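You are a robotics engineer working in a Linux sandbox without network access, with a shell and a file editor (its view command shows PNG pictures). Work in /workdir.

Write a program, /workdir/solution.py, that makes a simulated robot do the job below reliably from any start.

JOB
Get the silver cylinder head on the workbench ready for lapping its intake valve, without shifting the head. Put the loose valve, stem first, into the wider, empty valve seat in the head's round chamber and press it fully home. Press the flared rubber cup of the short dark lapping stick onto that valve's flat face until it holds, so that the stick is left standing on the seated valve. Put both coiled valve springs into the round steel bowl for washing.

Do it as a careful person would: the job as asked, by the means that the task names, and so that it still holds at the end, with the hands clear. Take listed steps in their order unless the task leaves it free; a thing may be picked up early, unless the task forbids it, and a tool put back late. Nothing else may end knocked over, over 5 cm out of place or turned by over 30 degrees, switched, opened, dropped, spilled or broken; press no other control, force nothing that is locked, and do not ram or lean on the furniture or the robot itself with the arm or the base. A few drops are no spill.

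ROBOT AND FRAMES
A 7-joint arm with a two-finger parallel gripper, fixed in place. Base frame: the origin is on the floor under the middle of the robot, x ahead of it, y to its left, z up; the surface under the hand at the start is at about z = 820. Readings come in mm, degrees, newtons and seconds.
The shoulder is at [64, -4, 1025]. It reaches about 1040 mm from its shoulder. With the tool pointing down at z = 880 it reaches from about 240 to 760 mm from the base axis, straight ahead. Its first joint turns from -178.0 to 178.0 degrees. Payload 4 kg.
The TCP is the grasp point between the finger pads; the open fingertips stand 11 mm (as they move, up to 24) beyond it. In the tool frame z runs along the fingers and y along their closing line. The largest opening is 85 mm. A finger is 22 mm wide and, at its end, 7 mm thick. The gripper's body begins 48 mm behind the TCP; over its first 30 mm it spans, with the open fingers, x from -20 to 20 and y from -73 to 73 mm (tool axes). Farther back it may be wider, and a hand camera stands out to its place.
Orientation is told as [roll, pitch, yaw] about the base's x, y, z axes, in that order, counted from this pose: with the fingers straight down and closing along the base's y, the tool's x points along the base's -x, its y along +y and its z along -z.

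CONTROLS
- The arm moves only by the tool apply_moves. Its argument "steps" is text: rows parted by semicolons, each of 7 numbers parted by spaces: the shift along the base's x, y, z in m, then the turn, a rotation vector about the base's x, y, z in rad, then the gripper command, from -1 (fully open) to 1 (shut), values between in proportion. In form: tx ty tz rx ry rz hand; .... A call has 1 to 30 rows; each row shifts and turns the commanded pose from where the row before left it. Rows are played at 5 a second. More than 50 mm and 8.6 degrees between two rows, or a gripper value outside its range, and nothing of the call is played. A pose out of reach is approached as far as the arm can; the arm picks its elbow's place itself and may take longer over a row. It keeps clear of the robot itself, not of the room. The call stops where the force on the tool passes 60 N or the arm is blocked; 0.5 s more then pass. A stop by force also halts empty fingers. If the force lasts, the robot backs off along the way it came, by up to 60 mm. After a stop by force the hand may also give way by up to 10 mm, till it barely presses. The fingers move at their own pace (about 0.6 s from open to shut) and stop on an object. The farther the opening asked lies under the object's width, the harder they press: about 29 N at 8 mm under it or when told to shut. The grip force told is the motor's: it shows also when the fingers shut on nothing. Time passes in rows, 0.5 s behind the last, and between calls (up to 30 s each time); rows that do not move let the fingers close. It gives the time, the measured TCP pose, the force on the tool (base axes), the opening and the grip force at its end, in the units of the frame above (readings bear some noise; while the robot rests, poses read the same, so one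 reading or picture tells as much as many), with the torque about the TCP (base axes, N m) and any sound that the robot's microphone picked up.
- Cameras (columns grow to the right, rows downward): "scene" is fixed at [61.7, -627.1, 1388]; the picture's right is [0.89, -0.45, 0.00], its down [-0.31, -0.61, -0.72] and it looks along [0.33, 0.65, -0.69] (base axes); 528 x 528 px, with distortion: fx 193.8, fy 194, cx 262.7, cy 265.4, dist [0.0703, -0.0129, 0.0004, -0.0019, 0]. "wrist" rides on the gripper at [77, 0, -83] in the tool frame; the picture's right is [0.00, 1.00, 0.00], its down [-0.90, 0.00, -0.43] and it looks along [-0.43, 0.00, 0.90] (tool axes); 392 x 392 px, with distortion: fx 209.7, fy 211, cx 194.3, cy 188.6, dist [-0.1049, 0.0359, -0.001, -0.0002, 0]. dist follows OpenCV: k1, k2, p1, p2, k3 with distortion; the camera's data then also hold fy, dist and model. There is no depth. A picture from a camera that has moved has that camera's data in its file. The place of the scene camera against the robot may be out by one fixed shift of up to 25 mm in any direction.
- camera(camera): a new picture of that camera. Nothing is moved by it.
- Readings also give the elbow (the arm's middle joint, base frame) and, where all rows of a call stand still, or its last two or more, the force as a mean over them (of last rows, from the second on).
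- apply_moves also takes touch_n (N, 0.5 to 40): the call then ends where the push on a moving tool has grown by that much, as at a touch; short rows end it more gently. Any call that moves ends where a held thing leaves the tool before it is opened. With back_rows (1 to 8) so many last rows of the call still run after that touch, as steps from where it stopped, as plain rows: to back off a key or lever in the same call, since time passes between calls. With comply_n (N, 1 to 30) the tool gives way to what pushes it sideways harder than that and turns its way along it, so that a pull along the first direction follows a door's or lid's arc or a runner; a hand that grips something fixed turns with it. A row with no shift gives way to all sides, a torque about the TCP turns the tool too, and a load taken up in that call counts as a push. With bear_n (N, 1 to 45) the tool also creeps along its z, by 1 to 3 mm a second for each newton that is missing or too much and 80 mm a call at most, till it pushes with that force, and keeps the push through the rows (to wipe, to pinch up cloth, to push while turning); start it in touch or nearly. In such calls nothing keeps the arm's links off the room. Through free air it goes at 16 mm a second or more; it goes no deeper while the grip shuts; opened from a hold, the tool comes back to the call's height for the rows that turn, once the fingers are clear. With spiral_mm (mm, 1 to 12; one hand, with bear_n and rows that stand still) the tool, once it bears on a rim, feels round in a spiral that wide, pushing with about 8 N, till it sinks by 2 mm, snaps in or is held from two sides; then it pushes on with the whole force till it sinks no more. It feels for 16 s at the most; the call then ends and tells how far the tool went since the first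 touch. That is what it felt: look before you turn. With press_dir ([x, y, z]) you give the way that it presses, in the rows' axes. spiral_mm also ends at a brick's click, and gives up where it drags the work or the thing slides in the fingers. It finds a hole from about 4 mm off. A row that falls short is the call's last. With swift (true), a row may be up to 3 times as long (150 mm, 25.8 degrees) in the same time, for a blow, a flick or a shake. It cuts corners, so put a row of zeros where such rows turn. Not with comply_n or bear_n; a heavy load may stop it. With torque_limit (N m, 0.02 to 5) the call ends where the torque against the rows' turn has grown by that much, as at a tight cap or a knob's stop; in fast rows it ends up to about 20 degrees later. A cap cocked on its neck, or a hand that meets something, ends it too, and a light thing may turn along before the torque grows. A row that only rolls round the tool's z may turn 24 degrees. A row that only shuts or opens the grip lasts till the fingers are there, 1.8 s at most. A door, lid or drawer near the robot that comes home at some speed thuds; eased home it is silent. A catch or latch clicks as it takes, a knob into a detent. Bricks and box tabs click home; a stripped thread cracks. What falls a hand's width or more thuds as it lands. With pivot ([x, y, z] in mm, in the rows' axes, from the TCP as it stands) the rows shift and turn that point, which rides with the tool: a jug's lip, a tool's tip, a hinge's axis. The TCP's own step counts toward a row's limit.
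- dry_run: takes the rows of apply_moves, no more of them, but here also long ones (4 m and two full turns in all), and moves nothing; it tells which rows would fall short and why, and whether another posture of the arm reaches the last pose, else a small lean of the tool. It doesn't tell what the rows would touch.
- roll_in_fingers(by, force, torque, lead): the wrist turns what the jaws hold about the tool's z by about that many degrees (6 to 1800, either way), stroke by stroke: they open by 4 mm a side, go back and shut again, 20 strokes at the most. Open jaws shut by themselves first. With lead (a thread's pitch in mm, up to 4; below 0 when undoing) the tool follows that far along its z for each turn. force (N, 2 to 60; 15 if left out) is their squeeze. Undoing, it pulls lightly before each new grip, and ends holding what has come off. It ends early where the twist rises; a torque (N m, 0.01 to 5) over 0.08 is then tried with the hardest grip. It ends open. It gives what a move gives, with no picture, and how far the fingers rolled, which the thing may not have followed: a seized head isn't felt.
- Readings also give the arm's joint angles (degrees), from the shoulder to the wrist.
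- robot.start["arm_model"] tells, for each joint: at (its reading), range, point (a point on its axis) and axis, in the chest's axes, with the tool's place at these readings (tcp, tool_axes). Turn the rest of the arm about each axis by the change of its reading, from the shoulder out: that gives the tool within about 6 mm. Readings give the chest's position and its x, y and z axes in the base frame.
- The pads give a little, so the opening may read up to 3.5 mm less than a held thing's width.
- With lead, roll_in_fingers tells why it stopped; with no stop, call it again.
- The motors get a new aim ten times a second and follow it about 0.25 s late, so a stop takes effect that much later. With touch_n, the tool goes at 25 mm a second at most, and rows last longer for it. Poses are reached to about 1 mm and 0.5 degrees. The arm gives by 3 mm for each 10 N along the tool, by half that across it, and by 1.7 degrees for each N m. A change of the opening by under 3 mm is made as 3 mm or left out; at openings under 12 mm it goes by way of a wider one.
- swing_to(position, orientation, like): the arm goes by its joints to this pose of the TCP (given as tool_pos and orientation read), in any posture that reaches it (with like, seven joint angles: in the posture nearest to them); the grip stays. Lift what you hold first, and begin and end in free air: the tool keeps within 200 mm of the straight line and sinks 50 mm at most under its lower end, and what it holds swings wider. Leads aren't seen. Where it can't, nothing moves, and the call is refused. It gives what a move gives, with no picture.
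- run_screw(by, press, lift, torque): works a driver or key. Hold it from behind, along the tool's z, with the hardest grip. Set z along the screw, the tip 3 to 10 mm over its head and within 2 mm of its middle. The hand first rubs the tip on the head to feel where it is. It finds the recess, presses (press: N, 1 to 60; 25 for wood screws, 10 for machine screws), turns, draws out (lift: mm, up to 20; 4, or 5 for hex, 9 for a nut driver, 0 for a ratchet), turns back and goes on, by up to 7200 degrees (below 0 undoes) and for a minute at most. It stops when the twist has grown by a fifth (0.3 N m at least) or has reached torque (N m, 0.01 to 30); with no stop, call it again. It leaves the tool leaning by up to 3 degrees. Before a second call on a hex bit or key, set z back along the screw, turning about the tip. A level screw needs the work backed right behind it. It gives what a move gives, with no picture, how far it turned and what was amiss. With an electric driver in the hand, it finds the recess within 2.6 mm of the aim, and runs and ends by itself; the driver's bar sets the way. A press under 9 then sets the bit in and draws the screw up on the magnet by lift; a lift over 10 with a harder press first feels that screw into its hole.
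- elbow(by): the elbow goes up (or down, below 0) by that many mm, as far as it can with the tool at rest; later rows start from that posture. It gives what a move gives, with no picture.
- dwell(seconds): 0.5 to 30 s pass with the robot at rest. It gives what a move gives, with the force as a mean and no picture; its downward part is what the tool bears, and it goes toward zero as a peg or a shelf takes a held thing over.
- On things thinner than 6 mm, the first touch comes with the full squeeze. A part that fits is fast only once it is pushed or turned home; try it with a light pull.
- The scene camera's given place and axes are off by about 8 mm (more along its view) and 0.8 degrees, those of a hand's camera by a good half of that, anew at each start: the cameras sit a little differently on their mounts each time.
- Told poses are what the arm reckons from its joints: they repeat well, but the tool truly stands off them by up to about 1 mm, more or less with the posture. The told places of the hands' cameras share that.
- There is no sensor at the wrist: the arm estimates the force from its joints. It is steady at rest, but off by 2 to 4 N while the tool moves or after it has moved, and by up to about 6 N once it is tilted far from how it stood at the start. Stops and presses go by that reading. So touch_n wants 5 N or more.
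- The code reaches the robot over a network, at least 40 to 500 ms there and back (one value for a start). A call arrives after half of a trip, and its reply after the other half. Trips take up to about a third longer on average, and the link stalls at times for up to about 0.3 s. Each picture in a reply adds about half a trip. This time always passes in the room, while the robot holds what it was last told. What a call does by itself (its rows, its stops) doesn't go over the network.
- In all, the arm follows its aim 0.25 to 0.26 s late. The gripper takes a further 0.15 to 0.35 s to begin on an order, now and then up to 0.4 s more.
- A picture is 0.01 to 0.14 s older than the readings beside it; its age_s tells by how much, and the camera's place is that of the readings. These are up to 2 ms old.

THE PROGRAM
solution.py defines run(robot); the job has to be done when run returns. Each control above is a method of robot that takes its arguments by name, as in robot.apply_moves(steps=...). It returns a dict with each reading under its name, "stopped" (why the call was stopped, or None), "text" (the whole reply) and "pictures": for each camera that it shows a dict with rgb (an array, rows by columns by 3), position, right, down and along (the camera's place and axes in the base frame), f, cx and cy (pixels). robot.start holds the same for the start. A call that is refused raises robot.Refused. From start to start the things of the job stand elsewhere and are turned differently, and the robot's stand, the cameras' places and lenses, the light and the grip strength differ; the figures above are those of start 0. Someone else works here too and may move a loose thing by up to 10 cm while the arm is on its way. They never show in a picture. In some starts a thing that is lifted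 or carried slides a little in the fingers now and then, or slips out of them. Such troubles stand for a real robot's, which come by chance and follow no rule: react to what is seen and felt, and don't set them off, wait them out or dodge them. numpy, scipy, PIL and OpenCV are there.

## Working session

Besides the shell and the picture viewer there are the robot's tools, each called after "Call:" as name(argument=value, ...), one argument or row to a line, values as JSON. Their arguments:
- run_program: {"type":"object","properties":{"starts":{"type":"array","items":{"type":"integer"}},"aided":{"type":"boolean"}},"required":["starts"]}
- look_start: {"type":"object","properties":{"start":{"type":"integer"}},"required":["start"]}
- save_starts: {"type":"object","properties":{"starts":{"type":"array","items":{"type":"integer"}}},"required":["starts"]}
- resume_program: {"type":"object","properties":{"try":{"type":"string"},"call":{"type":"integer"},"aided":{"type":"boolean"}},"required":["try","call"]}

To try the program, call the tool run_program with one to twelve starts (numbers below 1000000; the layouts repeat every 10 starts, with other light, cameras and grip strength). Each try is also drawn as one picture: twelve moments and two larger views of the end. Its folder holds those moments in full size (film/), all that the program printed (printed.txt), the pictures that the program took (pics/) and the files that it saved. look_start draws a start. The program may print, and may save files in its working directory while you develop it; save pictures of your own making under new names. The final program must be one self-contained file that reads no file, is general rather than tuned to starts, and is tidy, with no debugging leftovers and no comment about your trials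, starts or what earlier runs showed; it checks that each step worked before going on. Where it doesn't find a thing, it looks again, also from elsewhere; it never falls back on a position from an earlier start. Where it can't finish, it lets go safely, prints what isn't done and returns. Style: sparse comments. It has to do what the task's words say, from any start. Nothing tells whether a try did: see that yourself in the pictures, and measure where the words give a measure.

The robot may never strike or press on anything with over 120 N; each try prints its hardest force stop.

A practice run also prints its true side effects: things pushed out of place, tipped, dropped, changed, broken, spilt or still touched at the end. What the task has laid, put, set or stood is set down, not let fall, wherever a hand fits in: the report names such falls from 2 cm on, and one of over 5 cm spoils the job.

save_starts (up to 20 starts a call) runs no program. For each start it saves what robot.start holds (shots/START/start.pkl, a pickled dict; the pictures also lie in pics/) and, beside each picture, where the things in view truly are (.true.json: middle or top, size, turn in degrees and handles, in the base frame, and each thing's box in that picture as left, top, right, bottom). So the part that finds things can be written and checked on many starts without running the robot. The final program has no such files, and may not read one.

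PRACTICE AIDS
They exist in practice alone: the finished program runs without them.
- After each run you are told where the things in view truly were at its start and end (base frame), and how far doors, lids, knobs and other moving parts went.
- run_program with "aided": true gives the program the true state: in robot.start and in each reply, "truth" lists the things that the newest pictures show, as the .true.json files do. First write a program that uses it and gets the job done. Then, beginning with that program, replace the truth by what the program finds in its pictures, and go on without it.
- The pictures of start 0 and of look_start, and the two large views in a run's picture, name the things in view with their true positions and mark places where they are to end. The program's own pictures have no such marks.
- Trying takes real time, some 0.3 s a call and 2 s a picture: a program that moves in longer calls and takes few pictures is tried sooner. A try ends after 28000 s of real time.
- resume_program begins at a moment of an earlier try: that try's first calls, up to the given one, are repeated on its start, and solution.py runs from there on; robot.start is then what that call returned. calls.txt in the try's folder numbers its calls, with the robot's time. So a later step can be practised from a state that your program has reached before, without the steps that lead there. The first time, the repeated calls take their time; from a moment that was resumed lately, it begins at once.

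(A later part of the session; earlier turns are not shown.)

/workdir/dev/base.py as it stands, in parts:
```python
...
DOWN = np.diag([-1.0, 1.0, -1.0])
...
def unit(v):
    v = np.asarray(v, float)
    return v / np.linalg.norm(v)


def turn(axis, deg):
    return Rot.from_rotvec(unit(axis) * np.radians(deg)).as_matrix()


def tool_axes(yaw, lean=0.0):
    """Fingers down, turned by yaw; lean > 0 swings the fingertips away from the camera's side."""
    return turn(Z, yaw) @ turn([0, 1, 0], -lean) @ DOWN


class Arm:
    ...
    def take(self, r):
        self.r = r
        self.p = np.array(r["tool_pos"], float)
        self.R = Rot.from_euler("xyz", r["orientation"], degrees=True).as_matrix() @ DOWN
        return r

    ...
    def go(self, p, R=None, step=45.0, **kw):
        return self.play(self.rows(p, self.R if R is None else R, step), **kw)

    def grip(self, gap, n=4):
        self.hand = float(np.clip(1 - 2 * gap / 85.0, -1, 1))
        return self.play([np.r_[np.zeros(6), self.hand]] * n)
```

```bash
cd /workdir; cat runs/003_start8/calls.txt | cut -c1-250; ls runs/003_start8 runs/003_start8/pics; python3 -c "
import pickle
for s in range(20):
    d=pickle.load(open(f'shots/{s}/start.pkl','rb'))
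    print(s,d['tool_pos'],d['joint angles'],d['elbow'])
"
cat > dev/sheet.py <<'EOF'
import sys,cv2,numpy as np
out,cols,size=sys.argv[1],int(sys.argv[2]),int(sys.argv[3])
ims=[]
for f in sys.argv[4:]:
    i=cv2.imread(f); i=cv2.resize(i,(size,size),interpolation=cv2.INTER_CUBIC)
    cv2.putText(i,f.split('/')[-1][:-4],(3,14),0,0.5,(0,255,255),1); ims.append(i)
while len(ims)%cols: ims.append(np.zeros_like(ims[0]))
cv2.imwrite(out,np.vstack([np.hstack(ims[i:i+cols]) for i in range(0,len(ims),cols)]))
EOF
python3 dev/sheet.py tmp/a.png 2 784 $(ls runs/003_start8/pics/*wrist.png | sed -n '3,4p')
```

```text
1 1.3 s apply_moves
2 1.4 s camera
3 2.2 s apply_moves
4 2.3 s camera
5 3.6 s apply_moves
6 3.6 s camera
7 4.7 s apply_moves
8 6.1 s apply_moves
9 6.2 s camera
10 7.0 s apply_moves
11 7.1 s camera
12 7.9 s apply_moves
13 8.7 s apply_moves
14 8.8 s camera
15 9.6 s apply_moves
16 10.4 s apply_moves
17 10.5 s camera
18 11.3 s apply_moves
19 11.4 s camera
20 12.2 s apply_moves
21 13.8 s apply_moves
22 13.9 s camera
runs/003_start8:
calls.txt
film
film.png
pics
printed.txt
solution.py

runs/003_start8/pics:
000_scene.json
000_scene.png
000_wrist.json
000_wrist.png
002_wrist.json
002_wrist.png
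004_wrist.json
004_wrist.png
006_wrist.json
006_wrist.png
010_wrist.json
010_wrist.png
012_wrist.json
012_wrist.png
015_wrist.json
015_wrist.png
018_wrist.json
018_wrist.png
021_wrist.json
021_wrist.png
024_wrist.json
024_wrist.png
0 [454.6, -70.7, 1131.4] [43.0, 31.0, 94.1, 79.1, -31.7, 101.4, -135.1] [230.9, 143.0, 1382.0]
1 [367.5, 80.3, 1191.4] [111.7, -12.6, 80.1, 80.4, 12.7, 101.4, 150.8] [102.1, -76.1, 1437.0]
2 [435.4, 149.0, 1119.6] [-7.6, 16.2, -40.4, 77.9, 10.4, 89.6, 148.3] [170.9, -22.0, 1430.0]
3 [342.7, 155.3, 1192.1] [27.2, 1.8, -1.4, 77.9, 0.0, 100.3, 151.4] [73.9, 1.2, 1444.9]
4 [58.8, -371.9, 1183.4] [-74.4, 8.2, 19.7, 72.7, -2.8, 99.5, -86.6] [71.0, -62.0, 1440.9]
5 [238.0, -291.7, 1148.8] [-58.8, 3.7, 0.3, 83.8, -0.1, 92.4, -121.1] [70.0, -26.3, 1445.0]
6 [465.6, -30.6, 1116.6] [123.7, -37.1, 84.5, 80.7, 37.7, 100.5, 147.5] [207.1, -201.1, 1364.0]
7 [173.9, -334.3, 1103.9] [-71.3, 5.4, 0.2, 90.1, 0.0, 84.4, -108.5] [68.1, -39.1, 1444.0]
8 [456.1, -57.9, 1098.5] [-140.1, -31.3, -92.8, 81.7, -31.5, 95.5, -136.5] [223.8, 153.0, 1380.9]
9 [372.9, -50.2, 1144.4] [104.5, -35.5, 64.7, 89.6, 32.9, 104.8, 144.7] [128.9, -230.1, 1371.0]
10 [336.7, -168.0, 1198.3] [0.3, 1.5, 33.5, 77.3, -0.9, 101.5, -147.1] [73.9, -6.2, 1445.0]
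11 [394.2, 220.3, 1105.8] [9.1, 14.4, -32.1, 81.2, 7.6, 86.5, 139.0] [160.8, 9.8, 1433.0]
12 [398.6, 188.8, 1112.4] [3.7, 12.5, -32.5, 82.2, 6.7, 87.3, 144.1] [148.0, -1.1, 1436.0]
13 [427.1, -120.1, 1134.1] [12.3, 10.7, 38.8, 80.4, -6.6, 91.2, -154.2] [141.1, 10.9, 1438.0]
14 [54.4, -371.8, 1124.9] [-91.0, 7.8, 0.1, 83.5, 0.0, 88.6, -89.1] [54.0, -57.0, 1441.9]
15 [458.5, -144.9, 1094.1] [2.5, 16.1, 31.4, 80.5, -8.3, 85.7, -151.4] [179.8, -1.0, 1428.2]
16 [390.5, -242.9, 1124.6] [-15.5, 13.5, 28.2, 77.7, -6.3, 90.2, -136.9] [156.0, -33.0, 1432.8]
17 [63.5, -371.0, 1135.0] [-89.4, 7.7, 0.4, 81.8, -0.1, 90.5, -90.2] [54.9, -55.9, 1441.8]
18 [359.7, -237.6, 1196.4] [-31.1, 10.2, 9.9, 67.6, -1.8, 102.3, -139.6] [122.1, -43.9, 1439.0]
19 [440.2, -132.8, 1135.1] [3.9, 12.6, 31.0, 77.2, -6.5, 91.9, -153.8] [154.8, 0.0, 1435.0]
```

View /workdir/tmp/a.png

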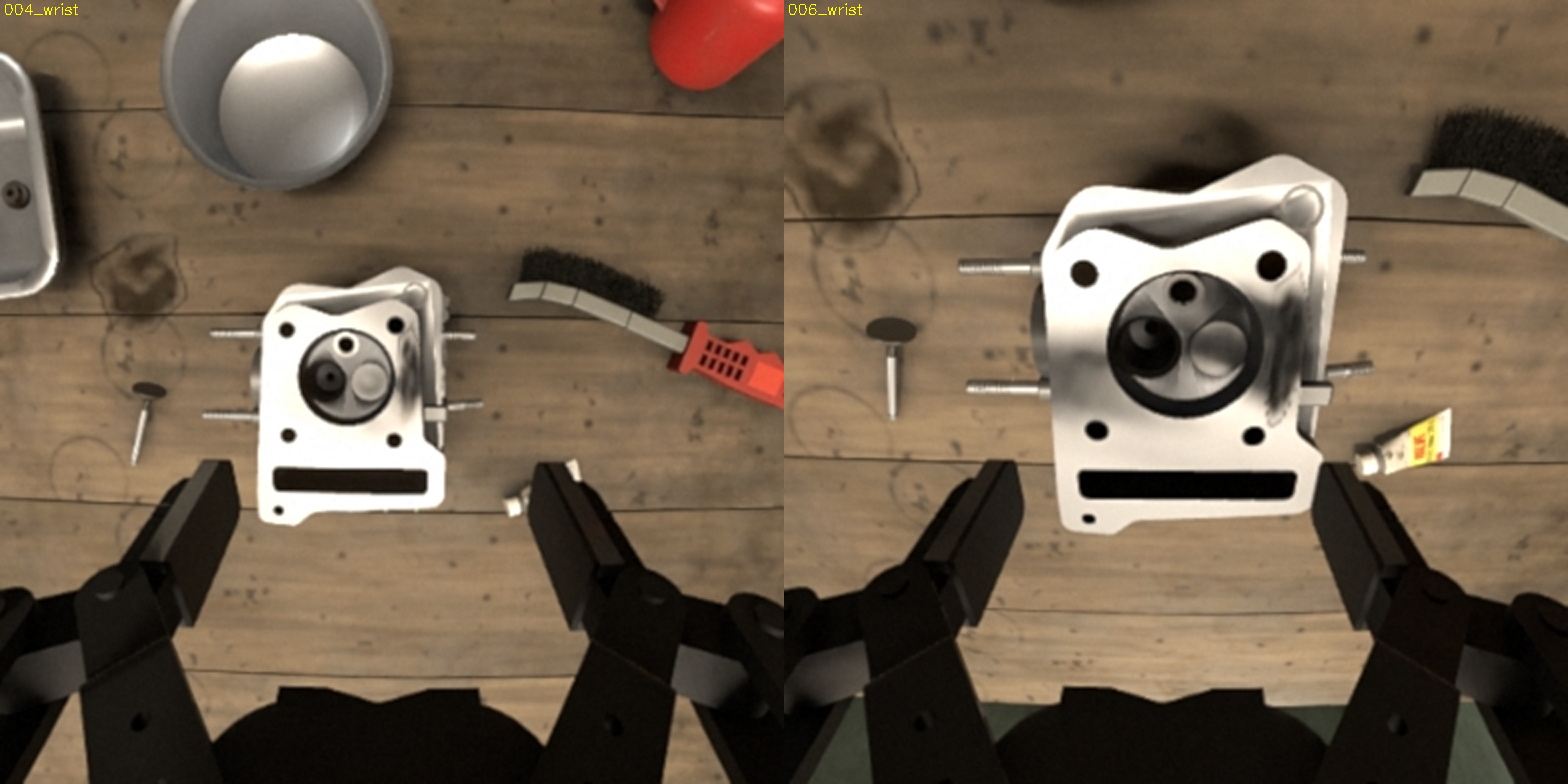

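```bash
cd /workdir; cat >> dev/base.py <<'EOF'


class Kin:
    """The arm's kinematics, from the model given at the start."""

    def __init__(self, start):
        m = start["arm_model"]
        C = np.array(start["chest axes"], float).T
        o = np.array(start["chest position"], float)
        self.q0 = np.array(m["at"], float)
        self.lo, self.hi = np.array(m["range"], float).T
        self.pts = np.array(m["point"], float) @ C.T + o
        self.axes = np.array([unit(C @ a) for a in np.array(m["axis"], float)])
        self.tcp = C @ np.array(m["tcp"], float) + o
        self.R0 = Rot.from_matrix(C @ np.array(m["tool_axes"], float).T).as_matrix()

    def fk(self, q):
        turns = Rot.from_rotvec(self.axes * np.radians(np.asarray(q) - self.q0)[:, None]).as_matrix()
        R, t, pts, axes = np.eye(3), np.zeros(3), [], []
        for T, c, a in zip(turns, self.pts, self.axes):
            pts.append(R @ c + t)
            axes.append(R @ a)
            t = t + R @ (c - T @ c)
            R = R @ T
        return R @ self.tcp + t, R @ self.R0, np.array(pts), np.array(axes)

    def ik(self, p, R, q, rest=None, steps=60):
        """Joint angles near q for the pose, drawn toward rest; None if out of reach."""
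        q = np.clip(np.array(q, float), self.lo, self.hi)
        for i in range(steps):
            pc, Rc, pts, axes = self.fk(q)
            e = np.r_[(p - pc) / 300, Rot.from_matrix(R @ Rc.T).as_rotvec()]
            if np.linalg.norm(e) < 1e-3 and (rest is None or i > 12):
                return q
            J = np.vstack([np.cross(axes, pc - pts).T / 300, axes.T])
            Ji = J.T @ np.linalg.inv(J @ J.T + 1e-3 * np.eye(6))
            dq = Ji @ e
            if rest is not None and i < 12:
                dq += (np.eye(7) - Ji @ J) @ (np.radians(rest - q) * np.array([0, 0, .5, 0, .1, 0, 0]))
            q = np.clip(q + np.degrees(dq / max(1, np.abs(dq).max() / 0.4)), self.lo, self.hi)
        return None

    def margin(self, q):
        return float(np.min(np.minimum(q - self.lo, self.hi - q)))

    def posture(self, p, R):
        """An elbow-up posture for the pose, as far from the joints' ends as can be found."""
        az = np.degrees(np.arctan2(p[1], p[0] - 60))
        best = None
        for q5, q6 in ((0, 70), (0, -40), (90, 70), (-90, 70)):
            q = np.array([az, 40, 0, 70, q5, q6, 0.0])
            _, Rc, _, axes = self.fk(q)
            x = R[:, 0]
            q[6] = np.degrees(np.arctan2(np.cross(Rc[:, 0], x) @ axes[6], Rc[:, 0] @ x))
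            s = self.ik(p, R, q, rest=q * [1, 1, 0, 1, 1, 1, 1])
            if s is not None and (best is None or self.margin(s) > self.margin(best) + 10):
                best = s
        return best


def euler(R):
    return [float(v) for v in Rot.from_matrix(R @ DOWN.T).as_euler("xyz", degrees=True)]
EOF
cat > tmp/t.py <<'EOF'
exec(open('dev/base.py').read())
import pickle,time
S=[pickle.load(open(f'shots/{s}/start.pkl','rb')) for s in range(20)]
k=Kin(S[8])
for s in S[:8]:
    p,R,pts,ax=k.fk(s['joint angles']); print(np.round(p-s['tool_pos'],1),np.round(euler(R),1))
print(np.round(k.fk(np.zeros(7))[2],1), np.round(k.fk(np.zeros(7))[3],2), k.fk(np.zeros(7))[:2])
t=time.time()
for p in ([534,-185,950],[700,-330,860],[800,333,860],[750,-57,840],[390,-620,840],[280,-230,850]):
    az=np.degrees(np.arctan2(p[1],p[0]-60))
    for yaw,lean in ((180,0),(180,-25),(180,-45),(180,45),(90,45),(90,0),(90,-45),(10,45),(180,-80)):
        q=k.posture(np.array(p,float),tool_axes(az+yaw,lean)); print(p,yaw,lean,None if q is None else np.round(q))
print(time.time()-t)
EOF
python3 tmp/t.py
```

```text
[-0.3  0.1  0.2] [ 0.  -0.1  0.1]
[-0.1  0.8 -0. ] [ 0.  -0.1  0.1]
[-0.1  0.5 -0.1] [ 0.  -0.   0.1]
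[-0.5  0.2 -0.1] [0. 0. 0.]
[ 0.5  0.3 -0.1] [-0.1 -0.  -0. ]
[-0.8 -0.5  0. ] [-0.  -0.1 -0.2]
[-0.1  0.5  0.4] [ 0.1 -0.2 -0.1]
[-0.5 -0.   0.1] [-0.1 -0.   0. ]
[[ 5.9900e+01  1.0000e-01  8.9630e+02]
 [ 5.9900e+01 -5.2000e+00  1.0247e+03]
 [ 5.9900e+01 -1.1700e+01  1.2351e+03]
 [ 5.9900e+01 -5.2000e+00  1.4454e+03]
 [ 6.0000e+01  1.1000e+00  1.6539e+03]
 [ 5.9900e+01  1.2000e+00  1.7598e+03]
 [ 5.9900e+01  1.4000e+00  1.9273e+03]] [[ 0.  0.  1.]
 [-0.  1.  0.]
 [ 0.  0. -1.]
 [-0.  1.  0.]
 [ 0.  0. -1.]
 [-0.  1.  0.]
 [-0.  0. -1.]] (array([5.98850469e+01, 1.43371712e+00, 2.06933830e+03]), array([[-9.99999970e-01,  2.43557939e-04,  4.96992334e-06],
       [-2.43558730e-04, -9.99999958e-01, -1.59677089e-04],
       [ 4.93103251e-06, -1.59678295e-04,  9.99999987e-01]]))
[534, -185, 950] 180 0 [-22.  32.  -0.  82.   0.  67.   0.]
[534, -185, 950] 180 -25 [-22.  18.  -0. 110.  -0.  27.   0.]
[534, -185, 950] 180 -45 [-22.  16.  -0. 130.   1. -11.  -1.]
[534, -185, 950] 180 45 None
[534, -185, 950] 90 45 [-47.  43.  -5.  79. -38.  81. -54.]
[534, -185, 950] 90 0 [-22.  32.  -0.  82.   0.  67. -90.]
[534, -185, 950] 90 -45 [   4.   43.    5.   79.   38.   81. -126.]
[534, -185, 950] 10 45 [-26.  16.   3. 129.  56. -16. 138.]
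[534, -185, 950] 180 -80 None
[700, -330, 860] 180 0 [-27.  77.   0.   4.  -0.  99.   0.]
[700, -330, 860] 180 -25 [-27.  49.  -0.  71.  -0.  35.   0.]
[700, -330, 860] 180 -45 [-28.  45.  -0.  95.   0.  -5.  -0.]
[700, -330, 860] 180 45 None
[700, -330, 860] 90 45 None
[700, -330, 860] 90 0 [-27.  77.   0.   4.  -0.  99. -90.]
[700, -330, 860] 90 -45 None
[700, -330, 860] 10 45 [-47.  49. -25.  93. 122.   6.  80.]
[700, -330, 860] 180 -80 [-27.  62.   0. 110.   0. -72.  -0.]
[800, 333, 860] 180 0 None
[800, 333, 860] 180 -25 [24. 63.  0. 41. -0. 51.  0.]
[800, 333, 860] 180 -45 [24. 54. -0. 73. -0.  8.  0.]
[800, 333, 860] 180 45 None
[800, 333, 860] 90 45 None
[800, 333, 860] 90 0 None
[800, 333, 860] 90 -45 None
[800, 333, 860] 10 45 [  25.   55.    9.   72.  -63.   17. -113.]
[800, 333, 860] 180 -80 [ 24.  65.   0.  91.   0. -57.  -0.]
[750, -57, 840] 180 0 [-5. 65.  0. 34. -0. 81.  0.]
[750, -57, 840] 180 -25 [-5. 47. -0. 79. -0. 28.  0.]
[750, -57, 840] 180 -45 [ -5.  45.  -0. 101.   0. -11.  -0.]
[750, -57, 840] 180 45 None
[750, -57, 840] 90 45 [-23.  80.  -7.  17. -36.  96. -73.]
[750, -57, 840] 90 0 [ -5.  65.   0.  34.  -0.  81. -90.]
[750, -57, 840] 90 -45 [  14.   80.    7.   17.   36.   96. -107.]
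[750, -57, 840] 10 45 [  -5.   46.    7.  100. -126.   17.  -46.]
[750, -57, 840] 180 -80 [ -5.  64.   0. 114.   0. -78.  -0.]
[390, -620, 840] 180 0 [-62.  68.   0.  28.  -0.  84.   0.]
[390, -620, 840] 180 -25 [-62.  49.  -0.  77.  -0.  30.   0.]
[390, -620, 840] 180 -45 [-62.  46.  -0.  99.   0. -10.  -0.]
[390, -620, 840] 180 45 None
[390, -620, 840] 90 45 None
[390, -620, 840] 90 0 [-62.  68.   0.  28.  -0.  84. -90.]
[390, -620, 840] 90 -45 None
[390, -620, 840] 10 45 [ -63.   46.    6.   98. -123.   16.  -49.]
[390, -620, 840] 180 -80 [-62.  64.   0. 112.   0. -77.  -0.]
[280, -230, 850] 180 0 [-47.  20.  -0. 126.   0.  34.   0.]
[280, -230, 850] 180 -25 None
[280, -230, 850] 180 -45 None
[280, -230, 850] 180 45 [-46.  50.   0.  87.   0.  89.   0.]
[280, -230, 850] 90 45 [-85.  38.  -5. 118. -39.  59. -25.]
[280, -230, 850] 90 0 [-47.  20.  -0. 126.   0.  34. -90.]
[280, -230, 850] 90 -45 [  -9.   38.    5.  118.   40.   59. -155.]
[280, -230, 850] 10 45 None
[280, -230, 850] 180 -80 None
2.3996737003326416
```

```bash
cd /workdir; cat > dev/ex1.py <<'EOF'

def run(robot):
    a = Arm(robot); k = Kin(robot.start)
    def swing(p, R):
        q = k.posture(np.array(p, float), R)
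        r = a.take(robot.swing_to(position=[float(v) for v in p], orientation=euler(R), like=[float(v) for v in q]))
        print('swing', np.round(q), r['joint angles'], r['t'], r['stopped'])
    def view(target, dist, yaw, lean):
        R = tool_axes(yaw, lean)
        cam = R @ np.array([77, 0, -83.0])
        along = R @ np.array([-0.431, 0, 0.902])
        p = np.array(target) - along * dist - cam
        r = a.go(p, R)
        print(np.round(p, 1), r['tool_pos'], r['orientation'], r['stopped'], r['joint angles'], r['t'])
        r = robot.camera(camera='wrist')
    swing([500, -170, 1100], tool_axes(160))
    print(a.r['text'])
    view([523, -196, 900], 160, 180, -25.5)
    view([523, -196, 900], 145, 180, -25.5)
    view([523, -196, 900], 145, 180, -15)
    view([523, -196, 900], 145, 180, -35)
    view([523, -196, 900], 145, 90, -25.5)
    view([523, -196, 900], 145, 90, -10)
    a.go(a.p + [0, 0, 60])
    view([571, -353, 827], 220, 195, -25)
    view([571, -353, 827], 150, 195, -25)
    view([571, -353, 827], 150, 105, -20)
    a.go(a.p + [0, 0, 100])
    view([700, -330, 853], 190, 160, -25)
    view([700, -330, 853], 190, 160, -60)
    a.go(a.p + [0, 0, 100])
    view([390, -550, 840], 220, 120, -25)
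    view([390, -550, 840], 180, 120, -5)
    a.go(a.p + [0, 0, 100])
    view([335, -229, 850], 250, 140, 0)
EOF
cat dev/base.py dev/ex1.py > solution.py
```

```text
(no output)
```

Call:
run_program(
  starts=[8],
  aided=true,
)

```text
start 8: the program ran to its end; ended at 44 s after 33 calls; force stops 0; side effects: none; picture: runs/004_start8/film.png
truly, at the start (base frame, mm): intake valve middle [571.0, -353.0, 827.0], turned 105.0 degrees; valve spring middle [390.0, -570.0, 840.0], turned 90.0 degrees; steel wash bowl middle [335.0, -229.0, 850.0], turned -90.0 degrees; valve spring middle [378.0, -535.0, 840.0], turned 130.0 degrees; exhaust valve middle [523.0, -167.0, 867.0], turned -180.0 degrees; cylinder head middle [534.0, -185.0, 865.0], turned -180.0 degrees; wire brush middle [492.0, 59.0, 828.0], turned 70.0 degrees; tube cap middle [628.0, -59.0, 830.0], turned 115.0 degrees; valve paste tube middle [620.0, -30.0, 829.0], turned 115.0 degrees; oil can middle [280.0, 100.0, 913.0], turned -110.0 degrees; lapping stick middle [700.0, -330.0, 853.0], turned 90.0 degrees
truly, at the end (base frame, mm): intake valve middle [571.0, -353.0, 827.0], turned 105.0 degrees; valve spring middle [390.0, -570.0, 840.0], turned 90.0 degrees; steel wash bowl middle [335.0, -229.0, 850.0], turned -90.0 degrees; valve spring middle [378.0, -535.0, 840.0], turned 130.0 degrees; exhaust valve middle [523.0, -167.0, 867.0], turned -180.0 degrees; cylinder head middle [534.0, -185.0, 865.0], turned -180.0 degrees; spring retainer middle [390.0, -450.0, 826.0], turned 90.0 degrees; spring retainer middle [420.0, -480.0, 826.0], turned 90.0 degrees; steel valve tray middle [400.0, -510.0, 842.0], turned 96.0 degrees; oil can middle [280.0,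 100.0, 913.0], turned -110.0 degrees; lapping stick middle [700.0, -330.0, 853.0], turned 90.0 degrees; wire brush middle [492.0, 59.0, 828.0], turned 70.0 degrees
swing [-21.  22.  -0.  69.  -0.  89.   1.] [-21.2, 22.1, 0.1, 68.8, 0.1, 89.3, 1.1] 7.8 None
t: 7.8
tool_pos: [500.1, -169.9, 1100.2]
orientation: [0.1, -0.1, 159.9]
ft_force: [-1.1, 0.8, -1.2]
ft_torque: [-0.07, -0.11, 0.08]
finger_gap: 85.2
gripper_force: 0.1
joint angles: [-21.2, 22.1, 0.1, 68.8, 0.1, 89.3, 1.1]
elbow: [206.0, -62.0, 1414.9]
chest position: [-0.1, 0.1, 1024.7]
chest axes: [[1.0, 0.0, 0.0], [0.0, 1.0, 0.0], [0.0, 0.0, 1.0]]
[ 489.3 -196.   951.9] [489.6, -195.5, 951.7] [-0.2, 25.5, -179.7] None [-47.9, 16.6, -17.4, 113.2, -17.2, 30.3, 45.7] 9.5
[ 489.3 -196.   936.9] [488.4, -196.6, 936.3] [0.1, 25.9, 179.8] None [-48.1, 18.0, -17.8, 115.4, -18.0, 26.3, 46.6] 10.4
[ 496.6 -196.   942.4] [497.3, -196.1, 943.1] [0.0, 14.5, 179.9] None [-35.4, 21.2, -8.8, 103.0, -5.1, 43.2, 30.6] 11.5
[ 483.7 -196.   930.8] [482.9, -196.2, 930.3] [0.4, 35.1, -179.6] None [-71.9, 21.7, -42.0, 124.2, -27.8, 11.2, 62.1] 13.1
[ 523.  -162.3  936.9] [522.9, -161.7, 936.7] [-0.2, 25.6, 89.7] None [35.4, 42.0, 65.7, 96.9, -17.0, 53.8, -61.2] 16.7
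[ 523.  -173.4  944.5] [523.6, -174.3, 944.7] [0.0, 9.9, 90.2] None [19.1, 36.8, 56.5, 90.4, -24.0, 63.8, -49.7] 18.1
[ 539.5 -361.4  939.2] [540.6, -361.3, 939.0] [-0.3, 25.2, -165.2] None [-40.7, 36.8, 13.3, 80.8, -37.3, 58.0, 84.4] 22.6
[ 538.8 -361.6  869.2] [537.9, -362.4, 869.3] [0.1, 24.9, -165.3] None [-41.4, 41.6, 11.9, 86.1, -41.5, 49.3, 91.1] 23.8
[ 563.4 -324.5  871.9] [563.5, -323.9, 871.4] [-0.2, 20.2, 105.2] None [6.3, 50.9, 58.3, 87.7, -39.3, 48.1, -17.6] 26.9
[ 669.1 -318.7  935.2] [668.7, -319.2, 935.5] [0.3, 25.1, 160.2] None [-10.4, 43.3, 36.3, 75.4, -41.0, 47.9, 36.4] 30.3
[ 630.4 -304.7  901.4] [630.3, -304.6, 901.6] [-0.2, 59.9, 159.9] None [-69.6, 55.8, -55.2, 117.6, -20.1, -40.1, 57.9] 33.4
[ 373.7 -521.7  952.2] [374.6, -521.3, 953.4] [0.2, 25.0, 120.3] None [-37.0, 31.6, 33.7, 91.8, -29.6, 38.7, 22.7] 38.9
[ 386.8 -544.5  919.1] [386.3, -544.6, 919.9] [0.0, 5.0, 119.7] None [-45.8, 48.3, 30.6, 60.2, -24.1, 71.9, 12.8] 40.2
[ 358.6 -248.8  992.5] [358.4, -248.0, 991.9] [0.1, 0.1, 140.0] None [-19.1, 14.4, 26.2, 101.5, -6.8, 65.5, 7.3] 44.3
```

```bash
cd /workdir; ls runs/004_start8/pics/*wrist.png | tr '\n' ' '; cat > dev/crop.py <<'EOF'
import sys,cv2,numpy as np
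out,cols,size,x0,y0,w=sys.argv[1],*map(int,sys.argv[2:7])
ims=[]
for f in sys.argv[7:]:
    i=cv2.imread(f)[y0:y0+w,x0:x0+w]; i=cv2.resize(i,(size,size),interpolation=cv2.INTER_CUBIC)
    cv2.putText(i,f.split('/')[-1][:-4],(3,14),0,0.5,(0,255,255),1); ims.append(i)
while len(ims)%cols: ims.append(np.zeros_like(ims[0]))
cv2.imwrite(out,np.vstack([np.hstack(ims[i:i+cols]) for i in range(0,len(ims),cols)]))
EOF
F=($(ls runs/004_start8/pics/*wrist.png)); python3 dev/crop.py tmp/a.png 3 480 135 128 120 ${F[@]:1:6};  python3 dev/crop.py tmp/b.png 4 400 115 108 160 ${F[@]:7:8}
```

```text
runs/004_start8/pics/000_wrist.png runs/004_start8/pics/004_wrist.png runs/004_start8/pics/006_wrist.png runs/004_start8/pics/008_wrist.png runs/004_start8/pics/011_wrist.png runs/004_start8/pics/013_wrist.png runs/004_start8/pics/016_wrist.png runs/004_start8/pics/019_wrist.png runs/004_start8/pics/022_wrist.png runs/004_start8/pics/024_wrist.png runs/004_start8/pics/028_wrist.png runs/004_start8/pics/030_wrist.png runs/004_start8/pics/034_wrist.png runs/004_start8/pics/036_wrist.png runs/004_start8/pics/040_wrist.png 
```

View /workdir/tmp/a.png

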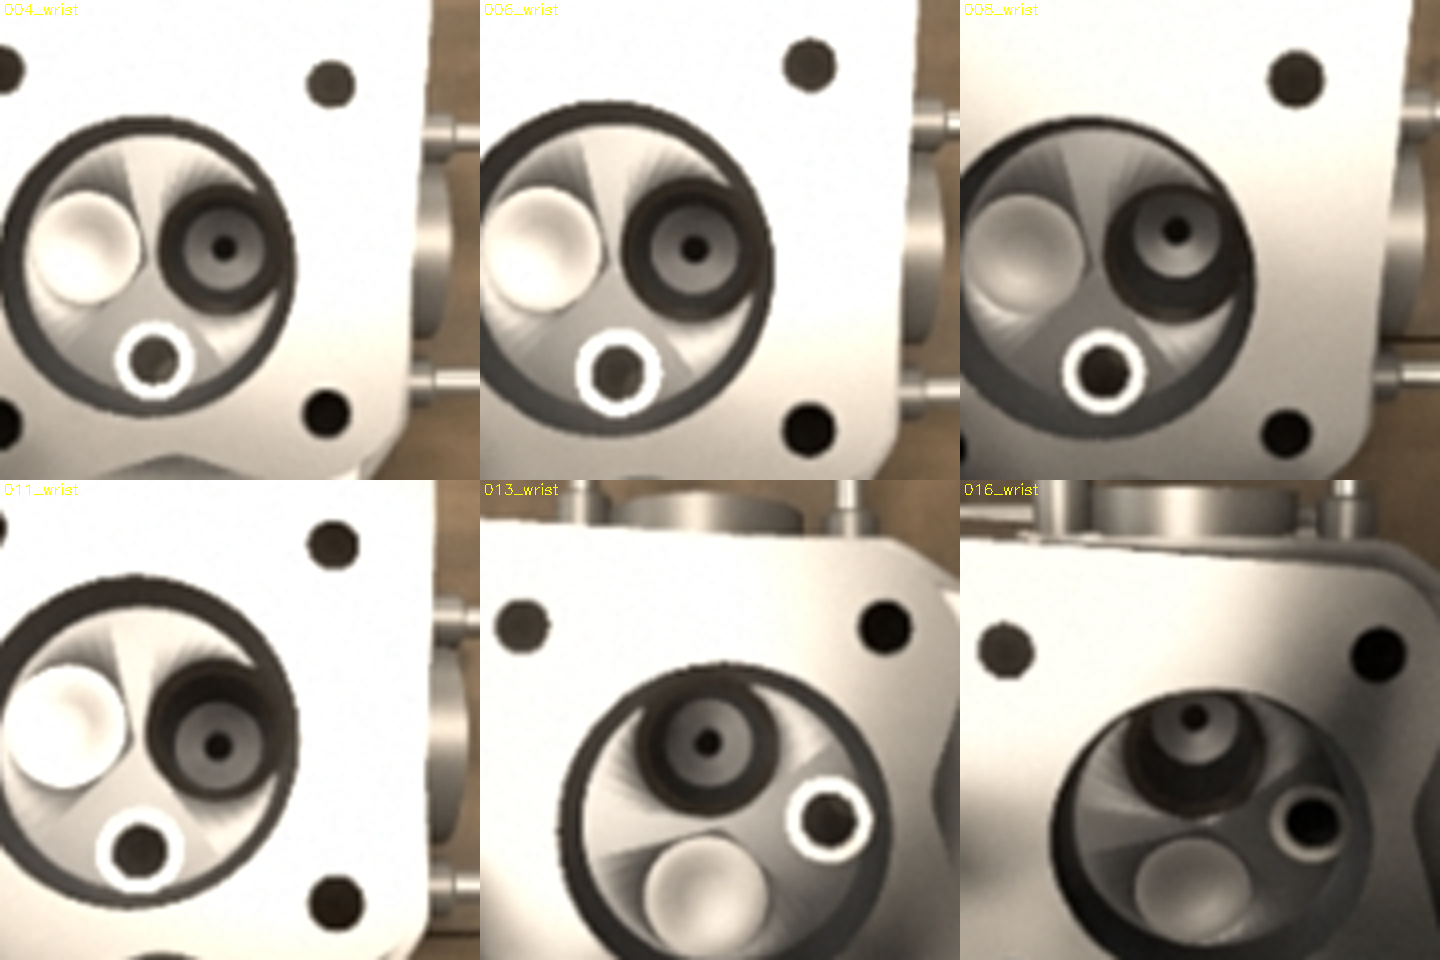

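View /workdir/tmp/b.png

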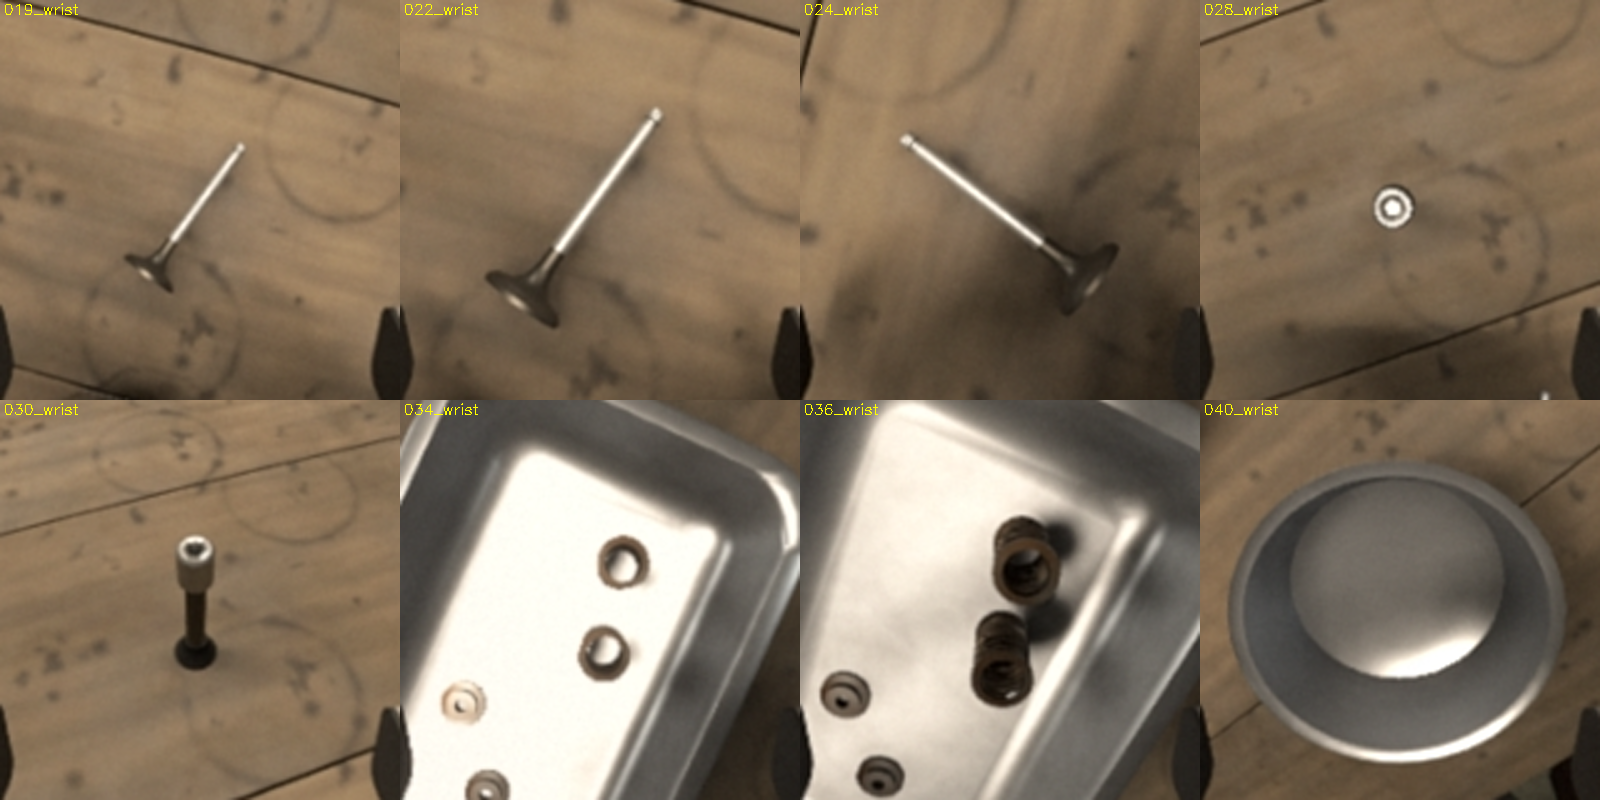

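```bash
cd /workdir
cat > tmp/cam.py <<'EOF'
import json,cv2,numpy as np
from scipy.spatial.transform import Rotation as Rot
class V:
    def __init__(s,f):
        j=json.load(open(f+'.json')); s.j=j; s.im=cv2.imread(f+'.png')
        s.K=np.array([[j['f'],0,j['cx']],[0,j['fy'],j['cy']],[0,0,1.]]); s.d=np.array(j['dist'],float)
        s.R=Rot.from_matrix(np.array([j['right'],j['down'],j['along']]).T).as_matrix(); s.o=np.array(j['position'])
    def proj(s,P,x=np.zeros(6)):
        R=s.R@Rot.from_rotvec(np.radians(x[3:])).as_matrix(); o=s.o+s.R@x[:3]
        Pc=(np.atleast_2d(P)-o)@R
        return cv2.projectPoints(Pc,np.zeros(3),np.zeros(3),s.K,s.d)[0][:,0]
    def hit(s,uv,z,x=np.zeros(6)):
        R=s.R@Rot.from_rotvec(np.radians(x[3:])).as_matrix(); o=s.o+s.R@x[:3]
        n=cv2.undistortPoints(np.array(uv,float).reshape(-1,1,2),s.K,s.d)[:,0]
        d=np.c_[n,np.ones(len(n))]@R.T
        return o+d*((z-o[2])/d[:,2])[:,None]
EOF
cat > tmp/t.py <<'EOF'
exec(open('tmp/cam.py').read())
from scipy.optimize import least_squares
vs=[V(f'runs/004_start8/pics/{n:03d}_wrist') for n in (4,6,8,11,13,16)]
v=vs[0]
c=lambda x,y:(135+x/4-.375,128+y/4-.375)
P=[v.hit(c(331,84),910)[0],v.hit(c(326,413),910)[0],v.hit(c(-3,70),910)[0],v.hit(c(-3,424),910)[0],v.hit(c(154,360),903)[0],v.hit(c(224,248),875)[0]]
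def blob(v,uv,r):
    g=cv2.cvtColor(v.im,cv2.COLOR_BGR2GRAY).astype(float)
    for it in range(4):
        Y,X=np.mgrid[:392,:392]; d=np.hypot(X-uv[0],Y-uv[1])
        lo=np.percentile(g[d<r*.7],30); hi=np.percentile(g[(d>r*1.2)&(d<r*1.6)],30)
        w=np.clip(((lo+hi)/2-g)/(hi-lo)*2+.5,0,1)*(d<r*1.5)
        uv=((w*X).sum()/w.sum(),(w*Y).sum()/w.sum())
    return np.array(uv),np.sqrt(w.sum()/np.pi)
obs=[]
guide=[c(224,248),c(694-480,249),c(1177-960,230),c(218,746-480),c(708-480,742-480),c(1194-960,718-480)]
for i,v in enumerate(vs):
    for j,p in enumerate(P):
        uv,r=blob(v,v.proj(p)[0] if j<5 else guide[i],7 if j<5 else 3.5); obs.append((i,j,uv)); 
        if i==1: print(j,uv,r,2*r*np.dot(p-v.o,v.R[:,2])/210)
def res(x,free=1):
    Q=x[6:].reshape(-1,3)
    return np.concatenate([vs[i].proj(Q[j],x[:6]*free)[0]-uv for i,j,uv in obs]+[x[:3]/10,x[3:6]/1])
for free in (0,1):
    s=least_squares(res,np.r_[np.zeros(6),np.ravel(P)],args=(free,))
    print(np.round(s.x[:6],2),'\n',np.round(s.x[6:].reshape(-1,3),1),np.std(s.fun))
print(np.round(s.fun[:-6].reshape(6,-1),1))
EOF
python3 tmp/t.py
```

```text
0 [217.03631864 143.83889516] 6.646498798237433 8.487960122528364
1 [216.74513403 235.15104585] 6.689793957317109 8.522022874371338
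2 [125.63388125 140.88850379] 6.542479483678751 8.349580491927622
3 [123.94535519 239.52435258] 7.178403269389624 9.136521404190832
4 [169.02589296 220.83281804] 6.715556085785752 9.002111199317492
5 [188.2242165  189.54868409] 3.2807740909185528 5.277031508544125
[0. 0. 0. 0. 0. 0.] 
 [[ 551.2 -211.4  910.2]
 [ 492.9 -210.8  910.2]
 [ 553.6 -152.2  910.1]
 [ 490.  -151.   909.1]
 [ 500.6 -179.2  900.5]
 [ 522.  -191.8  876.9]] 1.507671463383599
[ 1.76 -1.87  0.44 -0.06 -0.11 -0.03] 
 [[ 551.8 -212.9  909.4]
 [ 493.6 -212.4  910.2]
 [ 554.3 -153.6  909.3]
 [ 490.6 -152.6  908.7]
 [ 501.3 -180.8  900.1]
 [ 522.6 -193.3  876.3]] 0.23857981694078376
[[-0.3 -0.  -0.3 -0.2 -0.2 -0.1 -0.5 -0.1 -0.1 -0.5 -0.2  0. ]
 [-0.3 -0.1 -0.3 -0.1 -0.3 -0.2  0.5 -0.6 -0.2  0.  -0.2 -0. ]
 [ 0.2  0.3  0.2  0.4  0.2  0.1 -0.2  0.   0.2  0.1  0.2  0.2]
 [ 0.1  0.1 -0.  -0.   0.2  0.1  0.7  0.1  0.1  0.5  0.2  0.2]
 [-0.2 -0.  -0.2 -0.   0.3 -0.2  0.4  0.5  0.  -0.1 -0.1  0.1]
 [-0.1 -0.2  0.2 -0.3 -0.2  0.   0.2  0.1 -0.1  0.2 -0.2 -0. ]]
```

```bash
cd /workdir; cat > dev/ex2.py <<'EOF'

def run(robot):
    a = Arm(robot); k = Kin(robot.start)
    def say(tag):
        r = a.r
        print(tag, r['t'], r['tool_pos'], r['orientation'], 'F', r['ft_force'], 'gap', r['finger_gap'], r['gripper_force'], r['stopped'], [l for l in r['text'].split('\n') if not l.startswith(('t:','tool_pos','orient','ft_','finger','gripper_f','joint an','elbow','chest'))])
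        for t in r.get('truth') or []:
            if t['name'] in ('intake valve',): print('     ', t['centre'], t['yaw'], t['tilt'], t['foot_top_z'])
    def swing(p, R):
        q = k.posture(np.array(p, float), R)
        r = a.take(robot.swing_to(position=[float(v) for v in p], orientation=euler(R), like=[float(v) for v in q]))
    def pic():
        a.take(robot.camera(camera='wrist')); say('pic')
    swing([480, -340, 1050], tool_axes(160))
    a.go([480, -340, 870], tool_axes(160))
    for gap in (85, 45, 25, 0):
        a.grip(gap); say('grip'); pic()
        a.go([480, -340, 850]); 
        a.go([480, -340, 820], touch_n=6, step=3); say('touch')
        a.take(robot.dwell(seconds=0.5)); say('dwell')
        a.go([480, -340, 870], tool_axes(160)); say('up')
    a.grip(45)
    # valve
    yaw = -15.0
    u = turn(Z, yaw) @ np.array([np.cos(np.radians(8.4)), 0, -np.sin(np.radians(8.4))])
    c = np.array([571, -353, 827.4])
    rim = c - 33 * u
    R = tool_axes(yaw + 180, -47)
    tcp = rim - R[:, 2] * 18.5
    print(rim, tcp)
    a.go(a.p + [0, 0, 50])
    a.go(tcp - R[:, 2] * 40 + [0, 0, 20], R); say('pre'); pic()
    a.go(tcp - R[:, 2] * 10, R); pic()
    a.go(tcp, R, touch_n=6); say('at'); pic()
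    a.grip(0); say('grip'); pic()
    a.go(a.p + [0, 0, 20], R); pic()
    a.go(a.p + [0, 0, 120], R); pic()
    R2 = tool_axes(yaw + 180, 0)
    a.go(a.p, R2); pic()
    a.take(robot.dwell(seconds=5)); pic()
    R2 = tool_axes(yaw + 180-80, 35)
    a.go(a.p, R2); pic()
    a.take(robot.camera(camera='scene')); say('scene')
EOF
cat dev/base.py dev/ex2.py > solution.py
```

```text
(no output)
```

Call:
run_program(
  starts=[8],
  aided=true,
)

```text
start 8: the program crashed; ended at 12 s after 4 calls; force stops 0; side effects: none; picture: runs/005_start8/film.png
truly, at the start (base frame, mm): intake valve middle [571.0, -353.0, 827.0], turned 105.0 degrees; valve spring middle [390.0, -570.0, 840.0], turned 90.0 degrees; steel wash bowl middle [335.0, -229.0, 850.0], turned -90.0 degrees; valve spring middle [378.0, -535.0, 840.0], turned 130.0 degrees; exhaust valve middle [523.0, -167.0, 867.0], turned -180.0 degrees; cylinder head middle [534.0, -185.0, 865.0], turned -180.0 degrees; wire brush middle [492.0, 59.0, 828.0], turned 70.0 degrees; tube cap middle [628.0, -59.0, 830.0], turned 115.0 degrees; valve paste tube middle [620.0, -30.0, 829.0], turned 115.0 degrees; oil can middle [280.0, 100.0, 913.0], turned -110.0 degrees; lapping stick middle [700.0, -330.0, 853.0], turned 90.0 degrees
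truly, at the end (base frame, mm): intake valve middle [571.0, -353.0, 827.0], turned 105.0 degrees; intake valve guide top [523.0, -193.0, 834.0], turned -180.0 degrees; valve spring middle [390.0, -570.0, 840.0], turned 90.0 degrees; steel wash bowl middle [335.0, -229.0, 850.0], turned -90.0 degrees; valve spring middle [378.0, -535.0, 840.0], turned 130.0 degrees; spring retainer middle [390.0, -450.0, 826.0], turned 90.0 degrees; spring retainer middle [420.0, -480.0, 826.0], turned 90.0 degrees; cylinder head middle [534.0, -185.0, 865.0], turned -180.0 degrees; exhaust valve middle [523.0, -167.0, 867.0], turned -180.0 degrees; steel valve tray middle [400.0, -510.0, 842.0], turned 96.0 degrees; lapping stick middle [700.0, -330.0, 853.0], turned 90.0 degrees; valve paste tube middle [620.0, -30.0, 829.0], turned 115.0 degrees; cotton rag middle [572.0, -726.0, 821.0], its own corners [[680.0, -832.0, 822.0], [679.0, -617.0, 822.0], [461.0, -618.0, 821.0], [465.0, -838.0, 822.0]], 98% lying open; wire brush middle [492.0, 59.0, 828.0], turned 70.0 degrees; torch middle [270.0, -720.0, 842.0], turned 105.0 degrees
grip 11.7 [480.1, -339.7, 870.2] [0.1, 0.0, 160.0] F [-1.6, 2.6, 0.1] gap 85.2 0.1 None ['mean force: [-1.71, 2.69, 0.01]', "joints allow a turn about the tool's z of: [230.0, -200.0]"]
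      [571.0, -353.0, 827.0] 105.0 82 [808.0, 847.0]
Traceback (most recent call last):
  File "solution.py", line 132, in run
    a.grip(gap); say('grip'); pic()
                              ~~~^^
  File "solution.py", line 128, in pic
    a.take(robot.camera(camera='wrist')); say('pic')
    ~~~~~~^^^^^^^^^^^^^^^^^^^^^^^^^^^^^^
  File "solution.py", line 31, in take
    self.p = np.array(r["tool_pos"], float)
                      ~^^^^^^^^^^^^
KeyError: 'tool_pos'
```

```bash
cd /workdir; sed -i "s/a.take(robot.camera(camera='wrist')); say('pic')/r = robot.camera(camera='wrist'); a.r['truth'] = r.get('truth'); say('pic')/; s/a.take(robot.camera(camera='scene')); say('scene')/robot.camera(camera='scene')/" dev/ex2.py; cat dev/base.py dev/ex2.py > solution.py
```

```text
(no output)
```

Call:
run_program(
  starts=[8],
  aided=true,
)

```text
start 8: the program ran to its end; ended at 59 s after 47 calls; force stops 0; side effects: bench intake valve is still touched; picture: runs/006_start8/film.png
truly, at the start (base frame, mm): intake valve middle [571.0, -353.0, 827.0], turned 105.0 degrees; valve spring middle [390.0, -570.0, 840.0], turned 90.0 degrees; steel wash bowl middle [335.0, -229.0, 850.0], turned -90.0 degrees; valve spring middle [378.0, -535.0, 840.0], turned 130.0 degrees; exhaust valve middle [523.0, -167.0, 867.0], turned -180.0 degrees; cylinder head middle [534.0, -185.0, 865.0], turned -180.0 degrees; wire brush middle [492.0, 59.0, 828.0], turned 70.0 degrees; tube cap middle [628.0, -59.0, 830.0], turned 115.0 degrees; valve paste tube middle [620.0, -30.0, 829.0], turned 115.0 degrees; oil can middle [280.0, 100.0, 913.0], turned -110.0 degrees; lapping stick middle [700.0, -330.0, 853.0], turned 90.0 degrees
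truly, at the end (base frame, mm): intake valve middle [524.0, -331.0, 937.0], turned 68.0 degrees; valve spring middle [390.0, -570.0, 840.0], turned 90.0 degrees; steel wash bowl middle [335.0, -229.0, 850.0], turned -90.0 degrees; valve spring middle [378.0, -535.0, 840.0], turned 130.0 degrees; cylinder head middle [534.0, -185.0, 865.0], turned -180.0 degrees; exhaust valve middle [523.0, -167.0, 867.0], turned -180.0 degrees; lapping stick middle [700.0, -330.0, 853.0], turned 90.0 degrees; spring retainer middle [390.0, -450.0, 826.0], turned 90.0 degrees; spring retainer middle [420.0, -480.0, 826.0], turned 90.0 degrees; steel valve tray middle [400.0, -510.0, 842.0], turned 96.0 degrees; cotton rag middle [572.0, -726.0, 821.0], its own corners [[680.0, -832.0, 822.0], [679.0, -617.0, 822.0], [461.0, -618.0, 821.0], [465.0, -838.0, 822.0]], 98% lying open; wire brush middle [492.0, 59.0, 828.0], turned 70.0 degrees
40.7 [498.7, -332.8, 892.3] [-0.3, 46.9, 164.6] F [-1.1, -0.3, 0.7] gap 45.2 0.1 None ["joints allow a turn about the tool's z of: [330.0, -210.0]"]
      [571.0, -353.0, 827.0] 105.0 82 [808.0, 847.0]
pic 40.7 [498.7, -332.8, 892.3] [-0.3, 46.9, 164.6] F [-1.1, -0.3, 0.7] gap 45.2 0.1 None ["joints allow a turn about the tool's z of: [330.0, -210.0]"]
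      [571.0, -353.0, 827.0] 105.0 82 [808.0, 847.0]
pic 41.9 [519.2, -339.2, 851.5] [-0.4, 46.9, 164.5] F [-1.6, 1.2, 2.4] gap 45.2 0.1 None ["joints allow a turn about the tool's z of: [340.0, -260.0]"]
      [571.0, -353.0, 827.0] 105.0 82 [808.0, 847.0]
at 43.1 [526.2, -342.0, 844.9] [0.6, 47.1, 165.8] F [-3.1, -0.9, 2.9] gap 45.2 0.1 None ["joints allow a turn about the tool's z of: [340.0, -260.0]"]
      [571.0, -353.0, 827.0] 105.0 82 [808.0, 847.0]
pic 43.1 [526.2, -342.0, 844.9] [0.6, 47.1, 165.8] F [-3.1, -0.9, 2.9] gap 45.2 0.1 None ["joints allow a turn about the tool's z of: [340.0, -260.0]"]
      [571.0, -353.0, 827.0] 105.0 82 [808.0, 847.0]
grip 45.2 [526.2, -341.0, 844.4] [0.1, 47.0, 165.1] F [-3.0, -1.0, 1.9] gap 24.8 26.6 None ['mean force: [-3.28, -1.08, 1.95]', "joints allow a turn about the tool's z of: [340.0, -260.0]"]
      [571.0, -355.0, 827.0] 98.0 81 [807.0, 848.0]
pic 45.2 [526.2, -341.0, 844.4] [0.1, 47.0, 165.1] F [-3.0, -1.0, 1.9] gap 24.8 26.6 None ['mean force: [-3.28, -1.08, 1.95]', "joints allow a turn about the tool's z of: [340.0, -260.0]"]
      [571.0, -355.0, 827.0] 98.0 81 [807.0, 848.0]
pic 46.1 [527.0, -340.9, 865.2] [0.2, 46.9, 165.2] F [-1.6, -2.1, -1.7] gap 24.8 26.6 None ["joints allow a turn about the tool's z of: [340.0, -220.0]"]
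      [571.0, -355.0, 848.0] 98.0 81 [828.0, 869.0]
pic 47.6 [526.4, -341.6, 985.6] [0.1, 47.0, 165.1] F [-0.8, -0.6, -0.6] gap 24.8 27.0 None ["joints allow a turn about the tool's z of: [280.0, -210.0]"]
      [571.0, -356.0, 968.0] 98.0 81 [948.0, 989.0]
pic 49.7 [526.0, -341.0, 985.1] [-0.2, 0.2, 165.1] F [0.5, 1.3, -0.1] gap 24.8 26.6 None ["joints allow a turn about the tool's z of: [220.0, -180.0]"]
      [545.0, -348.0, 940.0] 144.0 35 [903.0, 976.0]
pic 55.4 [525.9, -341.3, 984.6] [-0.2, 0.2, 165.1] F [0.5, 1.1, 0.2] gap 24.8 26.7 None ['mean force: [0.49, 1.2, 0.13]']
      [544.0, -348.0, 939.0] 144.0 35 [903.0, 976.0]
pic 58.3 [526.1, -341.4, 985.2] [0.2, -35.1, 84.9] F [2.1, 0.4, -1.7] gap 24.8 26.9 None ["joints allow a turn about the tool's z of: [120.0, -240.0]"]
      [525.0, -331.0, 937.0] 68.0 4 [902.0, 972.0]
```

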